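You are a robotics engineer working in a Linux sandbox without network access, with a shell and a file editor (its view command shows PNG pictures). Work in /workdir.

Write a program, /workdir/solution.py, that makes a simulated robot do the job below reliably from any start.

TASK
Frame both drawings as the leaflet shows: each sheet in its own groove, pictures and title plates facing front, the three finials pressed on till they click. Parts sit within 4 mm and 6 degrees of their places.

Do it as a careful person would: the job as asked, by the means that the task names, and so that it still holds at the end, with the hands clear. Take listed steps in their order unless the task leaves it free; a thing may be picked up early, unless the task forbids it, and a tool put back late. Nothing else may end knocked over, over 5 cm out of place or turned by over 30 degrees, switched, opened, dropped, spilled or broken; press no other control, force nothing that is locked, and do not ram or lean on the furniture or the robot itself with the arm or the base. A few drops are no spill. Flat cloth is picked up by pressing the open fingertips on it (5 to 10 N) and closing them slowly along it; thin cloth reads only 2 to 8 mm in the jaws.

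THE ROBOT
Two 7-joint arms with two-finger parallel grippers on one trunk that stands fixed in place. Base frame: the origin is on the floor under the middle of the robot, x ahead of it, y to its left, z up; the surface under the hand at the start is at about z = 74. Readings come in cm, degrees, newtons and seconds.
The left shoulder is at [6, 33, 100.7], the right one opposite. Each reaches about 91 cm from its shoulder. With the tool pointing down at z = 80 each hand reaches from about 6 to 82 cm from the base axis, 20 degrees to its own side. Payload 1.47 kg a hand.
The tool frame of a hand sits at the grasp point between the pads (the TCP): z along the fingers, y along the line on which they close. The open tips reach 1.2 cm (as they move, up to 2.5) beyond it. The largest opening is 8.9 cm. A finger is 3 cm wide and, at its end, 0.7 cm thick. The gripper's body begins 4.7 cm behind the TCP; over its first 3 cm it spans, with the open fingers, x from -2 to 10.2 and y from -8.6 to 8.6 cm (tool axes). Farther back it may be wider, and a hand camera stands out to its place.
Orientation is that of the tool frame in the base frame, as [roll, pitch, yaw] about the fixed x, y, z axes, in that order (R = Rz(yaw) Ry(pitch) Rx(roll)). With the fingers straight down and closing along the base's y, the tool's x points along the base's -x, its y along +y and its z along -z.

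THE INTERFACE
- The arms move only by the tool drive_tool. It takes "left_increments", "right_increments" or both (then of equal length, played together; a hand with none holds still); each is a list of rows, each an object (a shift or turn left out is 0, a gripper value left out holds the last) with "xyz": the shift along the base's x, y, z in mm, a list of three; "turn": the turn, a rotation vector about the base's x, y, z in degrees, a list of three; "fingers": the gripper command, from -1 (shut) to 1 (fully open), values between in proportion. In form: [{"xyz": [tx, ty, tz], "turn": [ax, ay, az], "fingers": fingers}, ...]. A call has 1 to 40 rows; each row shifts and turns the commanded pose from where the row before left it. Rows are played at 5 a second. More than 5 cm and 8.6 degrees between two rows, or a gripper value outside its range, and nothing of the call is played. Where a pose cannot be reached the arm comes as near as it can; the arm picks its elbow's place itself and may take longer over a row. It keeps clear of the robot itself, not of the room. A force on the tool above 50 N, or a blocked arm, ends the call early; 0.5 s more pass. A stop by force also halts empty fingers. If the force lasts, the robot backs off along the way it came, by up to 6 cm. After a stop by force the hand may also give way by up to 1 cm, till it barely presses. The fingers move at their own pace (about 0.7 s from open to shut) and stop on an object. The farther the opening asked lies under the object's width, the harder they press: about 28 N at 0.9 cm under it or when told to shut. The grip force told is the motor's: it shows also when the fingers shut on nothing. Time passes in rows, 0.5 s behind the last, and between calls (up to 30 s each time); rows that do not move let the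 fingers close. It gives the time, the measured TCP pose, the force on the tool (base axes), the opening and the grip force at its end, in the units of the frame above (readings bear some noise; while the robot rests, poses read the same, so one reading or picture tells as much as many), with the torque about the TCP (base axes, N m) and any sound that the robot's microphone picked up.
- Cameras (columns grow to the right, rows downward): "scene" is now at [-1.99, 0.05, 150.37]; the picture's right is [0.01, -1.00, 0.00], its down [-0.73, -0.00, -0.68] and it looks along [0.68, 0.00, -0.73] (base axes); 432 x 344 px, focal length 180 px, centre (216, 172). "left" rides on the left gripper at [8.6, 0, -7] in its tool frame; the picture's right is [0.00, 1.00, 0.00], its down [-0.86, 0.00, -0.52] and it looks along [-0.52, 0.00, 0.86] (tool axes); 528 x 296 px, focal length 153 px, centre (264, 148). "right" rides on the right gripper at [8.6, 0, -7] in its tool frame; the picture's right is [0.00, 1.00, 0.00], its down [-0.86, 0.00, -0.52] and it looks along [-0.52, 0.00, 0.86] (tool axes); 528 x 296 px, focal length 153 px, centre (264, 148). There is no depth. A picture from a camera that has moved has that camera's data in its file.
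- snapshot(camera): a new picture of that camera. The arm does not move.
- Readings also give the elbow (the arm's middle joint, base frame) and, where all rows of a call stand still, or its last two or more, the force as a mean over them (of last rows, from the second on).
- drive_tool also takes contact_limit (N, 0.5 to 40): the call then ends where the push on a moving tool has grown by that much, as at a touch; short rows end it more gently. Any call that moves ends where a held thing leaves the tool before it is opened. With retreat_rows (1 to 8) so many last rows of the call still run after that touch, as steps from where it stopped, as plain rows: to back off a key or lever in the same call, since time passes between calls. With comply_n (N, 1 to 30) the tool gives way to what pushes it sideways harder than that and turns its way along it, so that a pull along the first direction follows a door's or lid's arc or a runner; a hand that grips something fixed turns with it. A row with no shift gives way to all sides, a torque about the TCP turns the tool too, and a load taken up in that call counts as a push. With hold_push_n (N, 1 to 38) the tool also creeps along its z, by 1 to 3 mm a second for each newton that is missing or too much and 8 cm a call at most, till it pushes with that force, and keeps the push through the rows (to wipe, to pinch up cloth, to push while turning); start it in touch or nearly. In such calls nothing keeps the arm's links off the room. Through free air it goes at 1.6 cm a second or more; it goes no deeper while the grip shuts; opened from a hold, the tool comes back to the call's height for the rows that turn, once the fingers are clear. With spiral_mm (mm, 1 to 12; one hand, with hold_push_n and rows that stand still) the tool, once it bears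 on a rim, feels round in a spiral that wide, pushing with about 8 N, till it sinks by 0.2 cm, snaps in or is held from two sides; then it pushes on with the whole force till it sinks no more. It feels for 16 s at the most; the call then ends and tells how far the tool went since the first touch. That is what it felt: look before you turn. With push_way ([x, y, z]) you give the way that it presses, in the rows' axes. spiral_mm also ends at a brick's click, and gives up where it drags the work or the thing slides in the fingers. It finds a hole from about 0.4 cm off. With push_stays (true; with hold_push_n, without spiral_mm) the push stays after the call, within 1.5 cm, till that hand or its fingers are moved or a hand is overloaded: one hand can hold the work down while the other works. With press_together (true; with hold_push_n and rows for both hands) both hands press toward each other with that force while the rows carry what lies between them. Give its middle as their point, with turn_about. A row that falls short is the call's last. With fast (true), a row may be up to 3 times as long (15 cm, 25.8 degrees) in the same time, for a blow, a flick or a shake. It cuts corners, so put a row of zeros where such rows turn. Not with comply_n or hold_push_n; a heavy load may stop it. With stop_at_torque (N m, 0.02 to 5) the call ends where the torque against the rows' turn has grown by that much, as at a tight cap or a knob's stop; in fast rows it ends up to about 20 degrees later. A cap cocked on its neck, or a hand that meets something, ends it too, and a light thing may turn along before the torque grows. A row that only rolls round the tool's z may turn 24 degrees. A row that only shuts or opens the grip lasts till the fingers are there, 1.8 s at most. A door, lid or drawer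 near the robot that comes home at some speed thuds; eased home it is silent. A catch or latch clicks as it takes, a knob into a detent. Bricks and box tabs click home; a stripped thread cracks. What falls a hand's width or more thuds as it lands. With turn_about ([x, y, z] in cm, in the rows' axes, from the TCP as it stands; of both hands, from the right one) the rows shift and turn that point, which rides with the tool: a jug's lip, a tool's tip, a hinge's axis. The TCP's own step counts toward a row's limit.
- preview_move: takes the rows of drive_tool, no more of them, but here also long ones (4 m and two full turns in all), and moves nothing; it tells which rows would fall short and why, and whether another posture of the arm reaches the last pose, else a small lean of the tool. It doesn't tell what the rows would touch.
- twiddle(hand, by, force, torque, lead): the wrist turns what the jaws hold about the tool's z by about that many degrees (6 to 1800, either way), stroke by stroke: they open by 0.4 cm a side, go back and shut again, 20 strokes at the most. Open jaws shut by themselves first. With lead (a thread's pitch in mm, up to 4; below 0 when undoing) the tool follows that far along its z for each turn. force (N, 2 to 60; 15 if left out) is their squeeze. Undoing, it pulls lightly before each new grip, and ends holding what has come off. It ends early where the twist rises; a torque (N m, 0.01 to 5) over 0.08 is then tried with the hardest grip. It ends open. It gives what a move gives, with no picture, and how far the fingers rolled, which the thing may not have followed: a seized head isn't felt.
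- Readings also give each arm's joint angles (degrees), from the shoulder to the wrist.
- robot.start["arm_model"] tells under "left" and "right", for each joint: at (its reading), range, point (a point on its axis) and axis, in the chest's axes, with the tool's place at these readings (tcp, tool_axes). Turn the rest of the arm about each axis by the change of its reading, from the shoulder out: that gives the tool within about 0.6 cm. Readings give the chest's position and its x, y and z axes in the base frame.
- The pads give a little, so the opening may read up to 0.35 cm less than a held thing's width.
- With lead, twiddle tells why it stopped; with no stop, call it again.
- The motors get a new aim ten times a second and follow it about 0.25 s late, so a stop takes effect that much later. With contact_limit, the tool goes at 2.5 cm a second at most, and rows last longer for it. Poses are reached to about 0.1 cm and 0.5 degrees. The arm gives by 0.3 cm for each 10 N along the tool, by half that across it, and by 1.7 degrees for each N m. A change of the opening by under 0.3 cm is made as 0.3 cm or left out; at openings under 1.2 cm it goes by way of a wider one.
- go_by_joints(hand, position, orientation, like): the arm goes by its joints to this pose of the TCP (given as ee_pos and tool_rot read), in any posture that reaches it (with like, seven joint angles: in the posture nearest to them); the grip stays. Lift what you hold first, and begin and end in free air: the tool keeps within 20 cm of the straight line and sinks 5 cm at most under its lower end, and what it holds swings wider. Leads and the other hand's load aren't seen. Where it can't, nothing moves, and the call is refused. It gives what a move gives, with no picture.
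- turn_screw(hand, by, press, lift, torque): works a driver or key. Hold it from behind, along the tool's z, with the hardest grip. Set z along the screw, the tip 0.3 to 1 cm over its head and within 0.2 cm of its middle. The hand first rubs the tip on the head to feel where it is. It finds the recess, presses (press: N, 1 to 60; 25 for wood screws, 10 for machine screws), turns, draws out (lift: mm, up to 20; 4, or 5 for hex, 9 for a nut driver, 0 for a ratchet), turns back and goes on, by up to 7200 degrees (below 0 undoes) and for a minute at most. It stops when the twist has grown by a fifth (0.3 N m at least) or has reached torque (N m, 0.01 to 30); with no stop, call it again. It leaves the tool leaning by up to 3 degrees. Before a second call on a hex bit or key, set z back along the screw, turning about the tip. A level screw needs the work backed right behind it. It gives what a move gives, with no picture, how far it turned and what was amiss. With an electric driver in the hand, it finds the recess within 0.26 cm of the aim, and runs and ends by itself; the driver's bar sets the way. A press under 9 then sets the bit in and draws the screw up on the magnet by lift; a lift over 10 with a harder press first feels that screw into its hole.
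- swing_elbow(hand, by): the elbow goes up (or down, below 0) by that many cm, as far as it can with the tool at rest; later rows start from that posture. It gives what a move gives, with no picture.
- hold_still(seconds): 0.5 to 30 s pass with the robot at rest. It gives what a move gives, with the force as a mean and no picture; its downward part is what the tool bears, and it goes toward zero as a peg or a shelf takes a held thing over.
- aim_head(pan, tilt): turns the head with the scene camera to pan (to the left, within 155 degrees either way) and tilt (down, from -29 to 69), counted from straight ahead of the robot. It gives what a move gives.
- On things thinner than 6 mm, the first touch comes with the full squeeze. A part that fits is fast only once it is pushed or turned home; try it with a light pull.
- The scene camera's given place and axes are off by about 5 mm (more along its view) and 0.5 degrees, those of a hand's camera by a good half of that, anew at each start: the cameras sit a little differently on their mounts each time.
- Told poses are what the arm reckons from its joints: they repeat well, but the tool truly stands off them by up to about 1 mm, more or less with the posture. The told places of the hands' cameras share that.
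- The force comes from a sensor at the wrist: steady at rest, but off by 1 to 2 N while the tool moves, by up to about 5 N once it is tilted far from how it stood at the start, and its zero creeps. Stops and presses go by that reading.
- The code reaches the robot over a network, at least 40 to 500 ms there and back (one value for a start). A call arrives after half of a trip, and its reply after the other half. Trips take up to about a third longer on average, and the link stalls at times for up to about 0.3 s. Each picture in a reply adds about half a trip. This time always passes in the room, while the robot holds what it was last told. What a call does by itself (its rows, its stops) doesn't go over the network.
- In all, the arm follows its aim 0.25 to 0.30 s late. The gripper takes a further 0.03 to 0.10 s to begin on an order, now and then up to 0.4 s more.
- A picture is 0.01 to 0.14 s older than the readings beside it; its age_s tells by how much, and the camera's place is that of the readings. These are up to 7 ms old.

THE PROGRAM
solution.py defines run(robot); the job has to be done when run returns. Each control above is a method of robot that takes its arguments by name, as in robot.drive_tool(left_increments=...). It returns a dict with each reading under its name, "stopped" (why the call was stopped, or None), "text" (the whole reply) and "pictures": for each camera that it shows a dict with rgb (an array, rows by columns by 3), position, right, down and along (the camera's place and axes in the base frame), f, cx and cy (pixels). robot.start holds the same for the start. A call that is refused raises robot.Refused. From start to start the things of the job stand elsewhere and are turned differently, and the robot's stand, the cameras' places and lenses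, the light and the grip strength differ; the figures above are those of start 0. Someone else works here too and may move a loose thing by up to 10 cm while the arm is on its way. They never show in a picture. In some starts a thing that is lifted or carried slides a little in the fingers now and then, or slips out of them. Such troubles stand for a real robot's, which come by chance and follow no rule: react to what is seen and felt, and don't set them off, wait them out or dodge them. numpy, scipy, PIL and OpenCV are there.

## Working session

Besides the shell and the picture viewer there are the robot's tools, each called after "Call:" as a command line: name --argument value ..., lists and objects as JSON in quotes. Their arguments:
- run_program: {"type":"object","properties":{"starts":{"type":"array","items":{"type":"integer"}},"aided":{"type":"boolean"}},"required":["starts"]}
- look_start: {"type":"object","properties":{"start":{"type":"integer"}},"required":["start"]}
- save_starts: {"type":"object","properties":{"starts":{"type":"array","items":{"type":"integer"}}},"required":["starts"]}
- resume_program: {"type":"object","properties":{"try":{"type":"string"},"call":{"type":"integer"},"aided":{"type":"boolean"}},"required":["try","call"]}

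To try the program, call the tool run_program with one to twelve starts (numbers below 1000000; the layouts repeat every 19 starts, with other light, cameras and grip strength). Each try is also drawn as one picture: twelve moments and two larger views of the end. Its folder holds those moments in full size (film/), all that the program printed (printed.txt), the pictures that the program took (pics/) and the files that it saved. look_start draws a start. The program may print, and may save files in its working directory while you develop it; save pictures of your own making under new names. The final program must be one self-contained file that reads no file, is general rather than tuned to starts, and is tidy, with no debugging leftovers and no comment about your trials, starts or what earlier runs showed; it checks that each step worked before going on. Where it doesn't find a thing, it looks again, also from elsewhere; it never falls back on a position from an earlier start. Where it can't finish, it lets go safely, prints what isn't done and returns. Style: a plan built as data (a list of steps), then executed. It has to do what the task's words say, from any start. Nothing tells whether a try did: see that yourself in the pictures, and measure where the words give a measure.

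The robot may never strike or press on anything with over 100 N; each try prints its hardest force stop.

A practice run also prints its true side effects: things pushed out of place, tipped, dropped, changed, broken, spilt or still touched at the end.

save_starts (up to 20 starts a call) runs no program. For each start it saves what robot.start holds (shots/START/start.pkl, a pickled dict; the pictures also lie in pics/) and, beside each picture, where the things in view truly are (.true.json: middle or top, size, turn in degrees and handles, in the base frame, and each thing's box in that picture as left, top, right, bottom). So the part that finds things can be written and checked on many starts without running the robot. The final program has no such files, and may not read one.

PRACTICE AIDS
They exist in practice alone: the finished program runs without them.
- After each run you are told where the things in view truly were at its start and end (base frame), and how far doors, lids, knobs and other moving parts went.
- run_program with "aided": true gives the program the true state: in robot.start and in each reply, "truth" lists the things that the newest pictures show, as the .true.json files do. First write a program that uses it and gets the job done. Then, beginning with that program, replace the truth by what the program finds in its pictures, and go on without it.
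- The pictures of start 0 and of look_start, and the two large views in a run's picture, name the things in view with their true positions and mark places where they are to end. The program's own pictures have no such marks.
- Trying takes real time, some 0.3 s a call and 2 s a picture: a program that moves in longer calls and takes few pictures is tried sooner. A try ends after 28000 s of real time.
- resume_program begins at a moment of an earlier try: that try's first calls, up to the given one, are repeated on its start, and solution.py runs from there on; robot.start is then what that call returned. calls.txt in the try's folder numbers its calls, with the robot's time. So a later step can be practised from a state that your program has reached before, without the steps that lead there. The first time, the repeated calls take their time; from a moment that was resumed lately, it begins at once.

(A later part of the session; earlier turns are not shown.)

```bash
cd /workdir && ls && wc -l src/*.py && cat mk.sh tmp/skip.py devlog.py
```

```text
dev0.py
devlog.py
dv.py
ed.py
geo.py
kin.py
lib0.py
mk.sh
mont.py
old
pics
py
res.py
runs
shots
solution.py
src
start0
sumlog.py
t
tmp
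tools.py
  113 src/a_base.py
  186 src/b_arm.py
  220 src/c_shapes.py
  232 src/d_sight.py
   73 src/e_hunt.py
  101 src/f_parts.py
   66 src/g_shop.py
  167 src/h_motion.py
  238 src/i_find.py
  140 src/j_plinth.py
  262 src/k_fit.py
   67 src/z_plan.py
 1865 total
#!/bin/bash
# usage: mk.sh [extra.py ...]  -> solution.py (sources + logging)
cat src/[a-z]_*.py devlog.py "$@" > solution.py
_SKIP=True; TRIES=2


# ---- dev logging
import pickle as _pk, time as _tm, traceback as _tb
np.set_printoptions(precision=2,suppress=True,linewidth=200)
_LOG=open('log.txt','w'); _N=[0,0]; _S=[None]
def _log(*a): print(*a,file=_LOG,flush=True)
def _state(shop):
    def car(b): return None if b.carrier is None else getattr(b.carrier,'name',None) or b.carrier.side
    return {'bodies':{b.name:(b.place,car(b),getattr(b,'last_seen',None),getattr(b,'gripped',None),getattr(b,'doubt',None)) for b in [shop.plinth,*shop.racks.values(),*shop.parts.values()]},
            'cams':{n:(c.offset,c.white) for n,c in shop.cameras.items()},'aims':{n:h.aim for n,h in shop.hands.items()}}
_call=Link.call
def _c(self,name,**k):
    _N[1]+=1; o=_call(self,name,**k); sd=k.get('hand') or ('left' if 'left_increments' in k else 'right'); rows=k.get(sd+'_increments',[])
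    _log(f"   c{_N[1]} t{o['t']:.1f} {name[:5]} {sd[0]} n{len(rows)}",o[sd+'_ee_pos'],'F',o[sd+'_contact_force'],'op',o[sd+'_opening'],(o['stopped'] or '')[:45],o.get('heard') or '')
    return o
Link.call=_c
def _look(self,name):
    _S[0]=self; got={}
    rb=self.link.robot
    class P:
        def snapshot(_,camera): got['o']=rb.snapshot(camera=camera); return got['o']
    self.link.robot=P()
    try: v=_look0(self,name)
    finally: self.link.robot=rb
    _N[0]+=1; _N[1]+=1; v.n=_N[0]; v.truth=got['o'].get('truth'); _T[0]=v.truth
    _pk.dump({'pic':got['o']['pictures'][name],'cam':name,'last':{k:x for k,x in self.link.last.items() if k not in('pictures','arm_model')},'truth':v.truth,'state':_state(self)},open(f'v{_N[0]:03d}.pkl','wb'))
    _log(f'   c{_N[1]} view {_N[0]} {name}'); return v
_look0=Shop.look; Shop.look=_look; _T=[None]
def _err(b):
    if not _T[0] or not b.known: return ''
    key={'drawing':'study','pane':'pane','plate':'plate','plinth':'plinth'}.get(getattr(getattr(b,'kind',None),'name','plinth'),getattr(getattr(b,'kind',None),'name',''))
    m=b.middle if b.shape is not PLINTH else apply(b.pose,-1.2*Z); c=[t for t in _T[0] if key in t['name']]
    if not c: return ''
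    t=min(c,key=lambda t:np.linalg.norm(m-t['centre'])); return f"err {m-t['centre']} yaw {wrap(bearing(b.pose[:3,0])-t['yaw']):.1f} tilt {t['tilt']}"
def _wrap(name,fmt):
    f=globals()[name]
    def g(*a,**k):
        t0=_tm.process_time(); pre=fmt(a,None,True) if fmt.__code__.co_argcount==3 else None
        try: r=f(*a,**k)
        except Trouble as e: _log(f' !{name}: {e}'); raise
        _log(f' {name}',fmt(a,r,pre) if fmt.__code__.co_argcount==3 else fmt(a,r),f'[{_tm.process_time()-t0:.1f}s]'); return r
    globals()[name]=g
_wrap('anchor',lambda a,r:f'{a[1].name} share {r.share:.2f} len {r.length:.0f} at {a[1].pose[:3,3]} {bearing(a[1].pose[:3,0]):.1f} '+(_err(a[1]) if a[1].shape is PLINTH else ''))
_wrap('presence',lambda a,r:f'{a[1].name} {r:.2f}')
_wrap('hunt',lambda a,r:f'{a[1].name} {r.merit:.2f} {apply(r.pose,a[1].shape.middle)} up {r.pose[2,:3]}')
_wrap('best_way_round',lambda a,r:f'{a[1].name} {r.merit:.2f} {apply(r.pose,a[1].shape.middle)} up {r.pose[2,:3]}')
_wrap('stripes',lambda a,r:f'{r}')
_wrap('inspect',lambda a,r:f'{a[1].name} {r} '+_err(a[1]))
_wrap('find_stand',lambda a,r:f'{a[1].name} {r} '+(f'{a[1].pose[:3,3]} {bearing(a[1].pose[:3,0]):.1f}' if r else ''))
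_wrap('learn_mount',lambda a,r:f'{untwist(a[1][0].camera.offset)}')
_wrap('best_shove',lambda a,r:f'{r[0].side} cost {r[1].cost} n {len(r[2])}/{len(a[2])} to {r[2][-1][:3,3]} {bearing(r[2][-1][:3,0]):.0f}')
_wrap('best_carry',lambda a,r:r and f'{r.hand.side} cost {r.cost:.1f} hold {r.hold.cost} w {r.hold.width} cam {bearing(r.take[:3,0]):.0f} lean {lean(r.take):.0f} -> {bearing(r.leave[:3,0]):.0f} {lean(r.leave):.0f} floor {r.floor:.1f}')
_wrap('measure',lambda a,r,pre:a[2].place.copy() if pre is True else f'{a[2].name} moved in tool {untwist(a[2].place@inverse(pre))} over seat {untwist(inverse(seat_of(a[0],a[2]))@a[2].pose)[:5]} '+_err(a[2]))
_attempt=attempt
def attempt(shop,step):
    _S[0]=shop
    if _FROM:
        if step.words!=_FROM[0]: return True
        st=_pk.loads(_FROM.pop()); _FROM.clear()
        B={b.name:b for b in [shop.plinth,*shop.racks.values(),*shop.parts.values()]}; B.update(shop.hands)
        for n,(pl,car,ls,gr,*db) in st['bodies'].items(): B[n].place,B[n].carrier,B[n].last_seen,B[n].gripped,B[n].doubt=pl,B.get(car),ls,gr,(db or [None])[0]
        for n,(o,w) in st['cams'].items(): shop.cameras[n].offset,shop.cameras[n].white=o,w
        for n,a in st['aims'].items(): shop.hands[n].aim=a
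    _log('STEP',step.words,f'c{_N[1]}'); _pk.dump(_state(shop),open(f'state_c{_N[1]}.pkl','wb'))
    ok=_attempt(shop,step); _log('DONE' if ok else 'FAILED',step.words)
    return ok or (_SKIP and 'post' not in step.words and 'kit' not in step.words and 'plinth' not in step.words)
_FROM=[]; _SKIP=False
_regain=regain
def regain(shop):
    _log(' REGAIN'); _regain(shop)
_wrap('insert',lambda a,r:f'{a[2].name} height {height_over_seat(a[0],a[2]):.2f}')
_run=run
def run(robot):
    _pk.dump({k:v for k,v in robot.start.items() if k!='pictures'},open('start.pkl','wb'))
    try: _run(robot)
    except SystemExit: pass
    except Exception: print(_tb.format_exc()[-900:]); _log(_tb.format_exc())
    print('calls',_N[1],'views',_N[0],'cpu',round(_tm.process_time()))
```

```bash
cd /workdir && cat src/a_base.py src/b_arm.py src/c_shapes.py
```

```text
"""Builds the standing double picture frame of the leaflet.

Lengths are in cm and angles in degrees; poses are 4 x 4 matrices in the base frame.
"""
import contextlib
import functools
import itertools
from collections import namedtuple

import cv2
import numpy as np
from scipy import sparse
from scipy.sparse.csgraph import dijkstra
from scipy.spatial import ConvexHull
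from scipy.spatial.transform import Rotation

# ---------------------------------------------------------------------------- poses

X, Y, Z = np.eye(3)
SAME = np.eye(4)


class Trouble(Exception):
    """Something did not go as planned; the step at hand may be tried again."""


def unit(v):
    v = np.asarray(v, float)
    return v / np.linalg.norm(v)


def pose(place=(0, 0, 0), axes=None):
    result = np.eye(4)
    result[:3, 3] = place
    if axes is not None:
        result[:3, :3] = axes
    return result


def shift(x=0.0, y=0.0, z=0.0):
    return pose((x, y, z))


def spin(axis, degrees):
    return pose(axes=Rotation.from_rotvec(unit(axis) * degrees, degrees=True).as_matrix())


def inverse(a):
    return pose(-a[:3, :3].T @ a[:3, 3], a[:3, :3].T)


def apply(a, points):
    return np.asarray(points, float) @ a[:3, :3].T + a[:3, 3]


def moved(a, by):
    return pose(a[:3, 3] + by, a[:3, :3])


def at_height(a, z):
    return moved(a, Z * (z - a[2, 3]))


def levelled(a, z):
    """The pose that stands upright at a height, where and as turned as the given one."""
    return at_height(pose(a[:3, 3]) @ spin(Z, bearing(a[:3, 0])), z)


def twist(six):
    """The pose of a shift (three values) and a rotation vector in degrees (three more)."""
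    return pose(six[:3], Rotation.from_rotvec(six[3:], degrees=True).as_matrix())


def untwist(a):
    return np.r_[a[:3, 3], Rotation.from_matrix(a[:3, :3]).as_rotvec(degrees=True)]


def between(a, b):
    """The shift and the turn, in base axes, that lead from pose a to pose b."""
    return b[:3, 3] - a[:3, 3], Rotation.from_matrix(b[:3, :3] @ a[:3, :3].T).as_rotvec(degrees=True)


def apart(a, b):
    return tuple(float(np.linalg.norm(part)) for part in between(a, b))


def blend(a, b, share):
    way, turn = between(a, b)
    return pose(a[:3, 3] + share * way, Rotation.from_rotvec(share * turn, degrees=True).as_matrix() @ a[:3, :3])


def wrap(degrees):
    return (degrees + 180.0) % 360.0 - 180.0


def bearing(v):
    return float(np.degrees(np.arctan2(v[1], v[0])))


def heading(degrees):
    return np.array([np.cos(np.radians(degrees)), np.sin(np.radians(degrees)), 0.0])


def frame(place, z, x):
    """The pose at a place with this z axis and its x axis as near to x as can be."""
    z = unit(z)
    x = unit(x - z * np.dot(x, z))
    return pose(place, np.column_stack([x, np.cross(z, x), z]))


def pointing_down(place, camera_side, lean=0.0):
    """A tool pose with the camera toward a bearing and the fingers leaning that way too."""
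    return frame(place, -Z, heading(camera_side)) @ spin(Y, lean)


# ---------------------------------------------------------------------------- arms

FULL_OPENING = 8.9
ROW_SHIFT, ROW_TURN, MOST_ROWS = 4.0, 8.0, 40
ARM_LENGTH, WRIST_BACK, WRIST_ASIDE = 63.6, 24.7, 7.6


def tip_reach(opening):
    """How far the fingertips stand beyond the TCP."""
    return float(np.interp(opening, [0, 1, 2, 3, 4, 6, 7.5, 8.9], [2.45, 2.52, 2.54, 2.5, 2.42, 2.13, 1.76, 1.24]))


class Chain:
    """The joints of one arm, to tell beforehand what it reaches."""

    def __init__(self, start, side):
        model = start["arm_model"][side]
        chest = pose(start["chest position"], np.array(start["chest axes"]).T)
        self.rest = np.array(model["at"])
        self.low, self.high = (np.array(model["range"], float) + (2, -2)).T
        self.low[3] = 35.0
        self.points = apply(chest, model["point"])
        self.axes = np.array([unit(chest[:3, :3] @ axis) for axis in model["axis"]])
        axes = Rotation.from_matrix(np.array(model["tool_axes"]).T).as_matrix()
        self.tool = chest @ pose(model["tcp"], axes)

    def forward(self, joints):
        """The tool's pose, and a point and the direction of each joint's axis."""
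        turns = Rotation.from_rotvec(self.axes * (joints - self.rest)[:, None], degrees=True).as_matrix()
        link, points, axes = np.eye(4), [], []
        for point, axis, turn in zip(self.points, self.axes, turns):
            points.append(apply(link, point))
            axes.append(link[:3, :3] @ axis)
            link = link @ pose(point - turn @ point, turn)
        return link @ self.tool, np.array(points), np.array(axes)

    def solve(self, goal, joints):
        """Joint angles near the given ones that reach the goal well inside their ranges, or None."""
        joints = np.array(joints, float)
        for _ in range(40):
            tool, points, axes = self.forward(joints)
            way, turn = between(tool, goal)
            if np.linalg.norm(way) < 0.05 and np.linalg.norm(turn) < 0.2:
                return joints
            slope = np.vstack([np.radians(np.cross(axes, tool[:3, 3] - points)).T, 0.3 * axes.T])
            for _ in range(2):
                step = slope.T @ np.linalg.solve(slope @ slope.T + 2e-4 * np.eye(6), np.r_[way, 0.3 * turn])
                slope[:, ((joints <= self.low) & (step < 0)) | ((joints >= self.high) & (step > 0))] = 0
            joints = np.clip(joints + step * min(1.0, 25.0 / max(np.abs(step).max(), 1.0)), self.low, self.high)
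        return None

    def follow(self, path, joints, leap=40):
        """The joint angles at the end of a path, or None where the arm does not go along it smoothly."""
        for goal in path:
            before, joints = joints, self.solve(goal, joints)
            if joints is None or np.abs(joints - before).max() > leap or abs(joints[2]) > 75:
                return None
        return joints

    def within_reach(self, goal):
        """The goal, with the tool leaning outward as far as the arm needs that."""
        for _ in range(20):
            arm = apply(goal, -WRIST_BACK * Z) - self.points[0]
            along = arm @ goal[:3, 2]
            if np.hypot(along, np.sqrt(arm @ arm - along ** 2) - WRIST_ASIDE) < ARM_LENGTH:
                break
            goal = pose(goal[:3, 3], (spin(np.cross(arm, Z), 1.5) @ goal)[:3, :3])
        return goal


def strain(joints):
    """How awkward a posture is."""
    _, _, roll, elbow, twirl, wrist, last = np.abs(joints)
    excess = np.array([roll - 30, elbow - 138, 50 - elbow, (twirl - 50) / 2, 30 - joints[5], wrist - 135, (last - 150) / 3])
    return 0.4 * excess.clip(0).sum()


def lean(tool):
    return float(np.degrees(np.arccos(np.clip(-tool[2, 2], -1, 1))))


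def stations(start, *goals, pace=ROW_SHIFT, sweep=ROW_TURN):
    """Poses a row apart on straight lines through the goals."""
    path = []
    for goal in goals:
        way, turn = apart(start, goal)
        count = max(1, int(np.ceil(way / pace - 1e-3)), int(np.ceil(turn / sweep - 1e-3)))
        path += [blend(start, goal, (i + 1) / count) for i in range(count)]
        start = goal
    return path


class Hand:
    """One arm with its gripper. It keeps count of the pose that it was last told."""

    def __init__(self, link, side):
        self.link, self.side = link, side
        self.sign = 1 if side == "left" else -1
        self.chain = Chain(link.robot.start, side)
        self.aim = self.pose
        self.park = pointing_down((34, 42 * self.sign, 110), 90 * self.sign)
        self.rest = self.chain.solve(self.park, (-18, -35, 0, 126, 0, 89, 72))

    def reading(self, name):
        return np.array(self.link.last[f"{self.side}_{name}"], float)

    @property
    def pose(self):
        return pose(self.reading("ee_pos"), Rotation.from_euler("xyz", self.reading("tool_rot"), degrees=True).as_matrix())

    @property
    def opening(self):
        return float(self.reading("opening"))

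    @property
    def joints(self):
        return self.reading("joint angles")

    @property
    def force(self):
        return self.reading("contact_force")

    def drive(self, rows, **options):
        reply = self.link.call("drive_tool", **{f"{self.side}_increments": rows}, **options)
        if reply["stopped"] and "left the tool" in reply["stopped"]:
            self.aim = self.pose
            raise Slipped(f"the {self.side} hand lost what it held")
        return reply["stopped"]

    def move(self, *goals, pace=ROW_SHIFT, opening=None, rest=0, **options):
        """Goes through the goals on straight lines; tells whether something stopped it."""
        path = [self.aim] + stations(self.aim, *goals, pace=pace)
        path += [path[-1]] * rest
        for first in range(0, len(path) - 1, MOST_ROWS):
            part = path[first:first + MOST_ROWS + 1]
            rows = [{"xyz": (10 * way).tolist(), "turn": turn.tolist()} for way, turn in map(between, part, part[1:])]
            if opening is not None:
                rows[0]["fingers"] = 2 * opening / FULL_OPENING - 1
            if self.drive(rows, **options):
                fine = [blend(a, b, share) for a, b in zip(part, part[1:]) for share in np.linspace(0, 1, 21)]
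                self.aim = min(fine, key=lambda p: np.dot(apart(p, self.pose), (1.0, 0.05)))
                return True
            self.aim = part[-1]
        return False

    def corrected(self, goal):
        """The pose to tell the hand so that it comes to the goal, given by how much it misses its aim now."""
        return goal @ inverse(self.pose) @ self.aim

    def nudge(self, by, **options):
        return self.move(moved(self.aim, by), **options)

    def fingers(self, opening):
        self.drive([{"fingers": 2 * opening / FULL_OPENING - 1}])

    def swing_home(self):
        """Goes to the park by the joints, which sets the arm's posture anew."""
        self.link.call("go_by_joints", hand=self.side, position=self.park[:3, 3].tolist(), like=self.rest.tolist(),
                       orientation=Rotation.from_matrix(self.park[:3, :3]).as_euler("xyz", degrees=True).tolist())
        self.aim = self.park


class Slipped(Trouble):
    """The thing in the hand is gone."""


class Link:
    """The robot with its last readings and the sounds heard since they were last asked for."""

    def __init__(self, robot):
        self.robot, self.last, self.sounds = robot, robot.start, []

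    def call(self, name, **arguments):
        try:
            self.last = getattr(self.robot, name)(**arguments)
        except self.robot.Refused as refusal:
            raise Trouble(f"{name} was refused: {refusal}") from refusal
        if self.last.get("heard"):
            self.sounds.append(str(self.last["heard"]))
        return self.last

    def heard(self, sound):
        sounds, self.sounds = self.sounds, []
        return any(sound in one for one in sounds)


# ---------------------------------------------------------------------------- shapes

Placed = namedtuple("Placed", "shape pose")


class Solid:
    """A convex lump. Each edge is a row of its two ends and the normals of its two faces."""

    def __init__(self, corners):
        self.corners = np.array(corners, float)
        hull = ConvexHull(self.corners)
        normals = hull.equations[:, :3]
        self.planes = np.unique(hull.equations.round(5), axis=0)
        self.low, self.high = self.corners.min(axis=0), self.corners.max(axis=0)
        self.edges = np.array([[*self.corners[np.delete(hull.simplices[face], k)], normals[face], normals[other]]
                               for face, others in enumerate(hull.neighbors) for k, other in enumerate(others)
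                               if face < other and normals[face] @ normals[other] < 0.9999])

    def distance(self, points):
        """Roughly how far points lie outside; below zero inside."""
        return (points @ self.planes[:, :3].T + self.planes[:, 3]).max(axis=-1)

    def hides(self, eye, points):
        """Which points lie behind or inside it, seen from the eye."""
        at_eye = self.planes[:, :3] @ eye + self.planes[:, 3] + 0.02
        at_point = points @ self.planes[:, :3].T + self.planes[:, 3] + 0.02
        with np.errstate(divide="ignore", invalid="ignore"):
            crossing = at_eye / (at_eye - at_point)
        enters = np.where(at_point < at_eye, crossing, 0.0).max(axis=1)
        leaves = np.where(at_point > at_eye, crossing, 1.0).min(axis=1)
        return (enters < leaves) & ~((at_eye > 0) & (at_point > 0)).any(axis=1)


def corners(xs, ys, zs):
    return np.array(list(itertools.product(xs, ys, zs)), float)


def box(width, depth, bottom, top, x=0.0, y=0.0):
    return Solid(corners((x - width / 2, x + width / 2), (y - depth / 2, y + depth / 2), (bottom, top)))


def circle(x, y, z, radius, count=12):
    return np.array([(x, y, z) + radius * heading(360 * i / count) for i in range(count)])


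def oblong(x, y, z, width, depth):
    return np.array([(x + i * width / 2, y + j * depth / 2, z) for i, j in ((-1, -1), (1, -1), (1, 1), (-1, 1))])


def turned(*rings):
    """A round solid about z, from rings given as (height, radius)."""
    return Solid(np.vstack([circle(0, 0, z, radius, 16) for z, radius in rings]))


class Shape:
    """Solids, each with the name of its colour, and the rims of the holes in their top faces."""

    def __init__(self, *pieces, holes=()):
        self.colours, self.solids = zip(*pieces)
        rims = [[a, b, Z, Z] for hole in holes for a, b in zip(hole, np.roll(hole, 1, axis=0))]
        self.edges = np.vstack([solid.edges for solid in self.solids] + [np.reshape(rims, (-1, 4, 3))])
        self.corners = np.vstack([solid.corners for solid in self.solids])
        self.low, self.high = self.corners.min(axis=0), self.corners.max(axis=0)
        self.middle = (self.low + self.high) / 2
        self.radius = np.linalg.norm(self.high - self.low) / 2

    def distance(self, points):
        return np.min([solid.distance(points) for solid in self.solids], axis=0)

    def bulk(self):
        """For tests of clearance: sixteen corners of each solid, and the directions of all faces."""
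        lumps = [solid if len(solid.corners) <= 16 else Solid(corners(*zip(solid.low, solid.high))) for solid in self.solids]
        normals = np.vstack([solid.planes[:, :3] for solid in lumps])
        normals = np.unique((normals * np.sign(normals @ (1, 0.01, 0.1))[:, None]).round(3), axis=0)
        return np.array([np.resize(solid.corners, (16, 3)) for solid in lumps]), normals

    def filling(self):
        """Points spread through the solids that have the shape's main colour."""
        points = np.random.default_rng(0).uniform(self.low, self.high, (600, 3))
        main = [solid.distance(points) for colour, solid in zip(self.colours, self.solids) if colour == self.colours[0]]
        return points[np.min(main, axis=0) < 0][:80]


TABLE = 74.0
POST_PITCH, POST_LINE, POST_HEIGHT, PIN_HEIGHT = 12.2, 1.4, 13.6, 2.1
SHEET_WIDTH, SHEET_HEIGHT, SHEET_THICKNESS, GROOVE_PITCH = 10.8, 13.5, 0.3, 0.62
PLATE_LINE, RAIL_THICKNESS = -3.1, 1.2

# Each shape has its origin where it bears on what carries it; its front is its -y side.
PLINTH = Shape(("walnut", box(29.0, 9.2, -2.25, 0)),
               holes=[oblong(i * POST_PITCH, POST_LINE, 0, 1.3, 1.9) for i in (-1, 0, 1)]
               + [oblong(i * POST_PITCH / 2, PLATE_LINE, 0, 5.8, 0.45) for i in (-1, 1)])
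POST = Shape(("walnut", box(2.2, 3.0, 0, POST_HEIGHT)), ("walnut", box(1.2, 1.8, -1.5, 0)),
             ("beech", turned((POST_HEIGHT, 0.4), (POST_HEIGHT + PIN_HEIGHT, 0.4))))
RAIL = Shape(("walnut", box(27.2, 3.2, 0, RAIL_THICKNESS)),
             holes=[circle(i * POST_PITCH, 0, RAIL_THICKNESS, 0.5) for i in (-1, 0, 1)])
FINIAL = Shape(("gold", turned((0, 0.84), (1.15, 0.84))),
               ("gold", turned((1.36, 0.55), (1.69, 0.84), (2.14, 0.95), (2.59, 0.84), (3.0, 0.4))))


def sheet(colour):
    return Shape((colour, box(SHEET_WIDTH, SHEET_THICKNESS, 0, SHEET_HEIGHT)))


def window_mount(border=1.5):
    inner = SHEET_WIDTH - 2 * border
    sides = [box(border, SHEET_THICKNESS, 0, SHEET_HEIGHT, x=i * (SHEET_WIDTH - border) / 2) for i in (-1, 1)]
    bars = [box(inner, SHEET_THICKNESS, z, z + border) for z in (0, SHEET_HEIGHT - border)]
    return Shape(*[("green", solid) for solid in sides + bars])


def title_plate(colour):
    return Shape((colour, box(5.6, 0.3, -1.0, 1.8)))


SHEET_SLOTS = {"drawing": -10.5, "mount": -6.0, "pane": -1.5, "backing": 3.0}


def rack(sign):
    slots = [oblong(x, 6 * sign, 0, 0.4, 11.0) for x in SHEET_SLOTS.values()]
    return Shape(("beech", box(27.7, 24.9, -1.65, 0)), holes=slots)


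@functools.cache
def gripper(opening):
    """The fingers, their links, the body and the camera, in the tool's frame."""
    half, tip = opening / 2, tip_reach(opening)
    solids = []
    for side in (-1, 1):
        solids += [Solid(corners((-1.5, 1.5), (side * half, side * (half + 0.7)), (tip - 3.7, tip))),
                   Solid(corners((-1.5, 1.5), (side * half, side * (half + 1.35)), (tip - 3.7, tip - 1.3))),
                   Solid(np.vstack([corners((-1.5, 1.5), (side * half, side * (half + 2.0)), (tip - 3.5,)),
                                    corners((-1.5, 1.5), (side * 0.3, side * (half / 2 + 5.9)), (-4.7, -6.0))]))]
    solids += [Solid(np.vstack([corners((-2.3, 2.3), (-4.5, 4.5), (-4.7,)), corners((-3.3, 3.3), (-5.2, 5.2), (-7, -14))])),
               box(2.5, 3.8, -14, -8.5, x=-4.25), box(3.0, 3.0, -10, -6.4, x=9.6), box(8.0, 3.0, -12, -9, x=6)]
    return Shape(*[("black", solid) for solid in solids])


@functools.cache
def limb(length):
    return Shape(("white", turned((-4, 6.0), (length + 4, 6.0))))


def limbs(chain, joints):
    """The upper arm, the forearm and the wrist as placed shapes."""
    tool, points, _ = chain.forward(joints)
    ends = [points[0], points[3], points[4], apply(tool, -19 * Z)]
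    return [Placed(limb(round(np.linalg.norm(b - a))), frame(a, b - a, X + Y + Z / 7)) for a, b in zip(ends, ends[1:])]


def screened(eye, points, things):
    """Which points lie behind these placed shapes, seen from the eye."""
    rays = points - eye
    rays /= np.linalg.norm(rays, axis=1, keepdims=True)
    result = np.zeros(len(points), bool)
    for shape, at in things:
        to_middle = apply(at, shape.middle) - eye
        near = np.flatnonzero(to_middle @ to_middle - (rays @ to_middle) ** 2 < shape.radius ** 2)
        if len(near):
            back = inverse(at)
            local_eye, local = apply(back, eye), apply(back, points[near])
            for colour, solid in zip(shape.colours, shape.solids):
                if colour != "glass" and solid.distance(local_eye) > 0:
                    result[near] |= solid.hides(local_eye, local)
    return result


class Obstacles:
    """Placed shapes, each solid taken as the box around it."""

    def __init__(self, things):
        self.frames = np.array([at @ pose((s.low + s.high) / 2) for shape, at in things for s in shape.solids])
        self.halves = np.array([(s.high - s.low) / 2 for shape, _ in things for s in shape.solids])

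    def gap(self, shape, at, most=4.0):
        """How far a shape at this pose keeps from all of them; below zero where it overlaps one."""
        local = inverse(at) @ self.frames
        outside = np.abs(np.einsum("mji,mj->mi", local[:, :3, :3], shape.middle - local[:, :3, 3])) - self.halves
        near = np.linalg.norm(outside.clip(0), axis=1) < shape.radius + most
        if not near.any():
            return most
        lumps, normals = shape.bulk
        sides, middles = local[near, :3, :3].transpose(0, 2, 1), local[near, :3, 3]
        crossed = np.cross(sides[:, :, None], np.eye(3)).reshape(-1, 9, 3) + 1e-6
        axes = np.concatenate([sides, crossed, np.broadcast_to(normals, (len(sides),) + normals.shape)], axis=1)
        axes = axes / np.linalg.norm(axes, axis=2, keepdims=True)
        extent = (np.abs(axes @ sides.transpose(0, 2, 1)) * self.halves[near, None]).sum(axis=2)
        spans = (lumps @ axes.reshape(-1, 3).T - np.einsum("maj,mj->ma", axes, middles).ravel())
        apartness = np.maximum(spans.min(axis=1), -spans.max(axis=1)).reshape(-1, *extent.shape) - extent
        return min(most, float(apartness.max(axis=2).min()))


class Body:
    """A thing of the job. Its place is kept relative to what carries it: another body, a hand or nothing."""

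    def __init__(self, name, shape, place=None, carrier=None):
        self.name, self.shape, self.place, self.carrier = name, shape, place, carrier

    @property
    def known(self):
        return self.place is not None and getattr(self.carrier, "known", True)

    @property
    def pose(self):
        return self.place if self.carrier is None else self.carrier.pose @ self.place

    @property
    def middle(self):
        return apply(self.pose, self.shape.middle)

    @property
    def placed(self):
        return Placed(self.shape, self.pose)

    def put(self, at, carrier=None):
        self.place, self.carrier = at if carrier is None else inverse(carrier.pose) @ at, carrier
```

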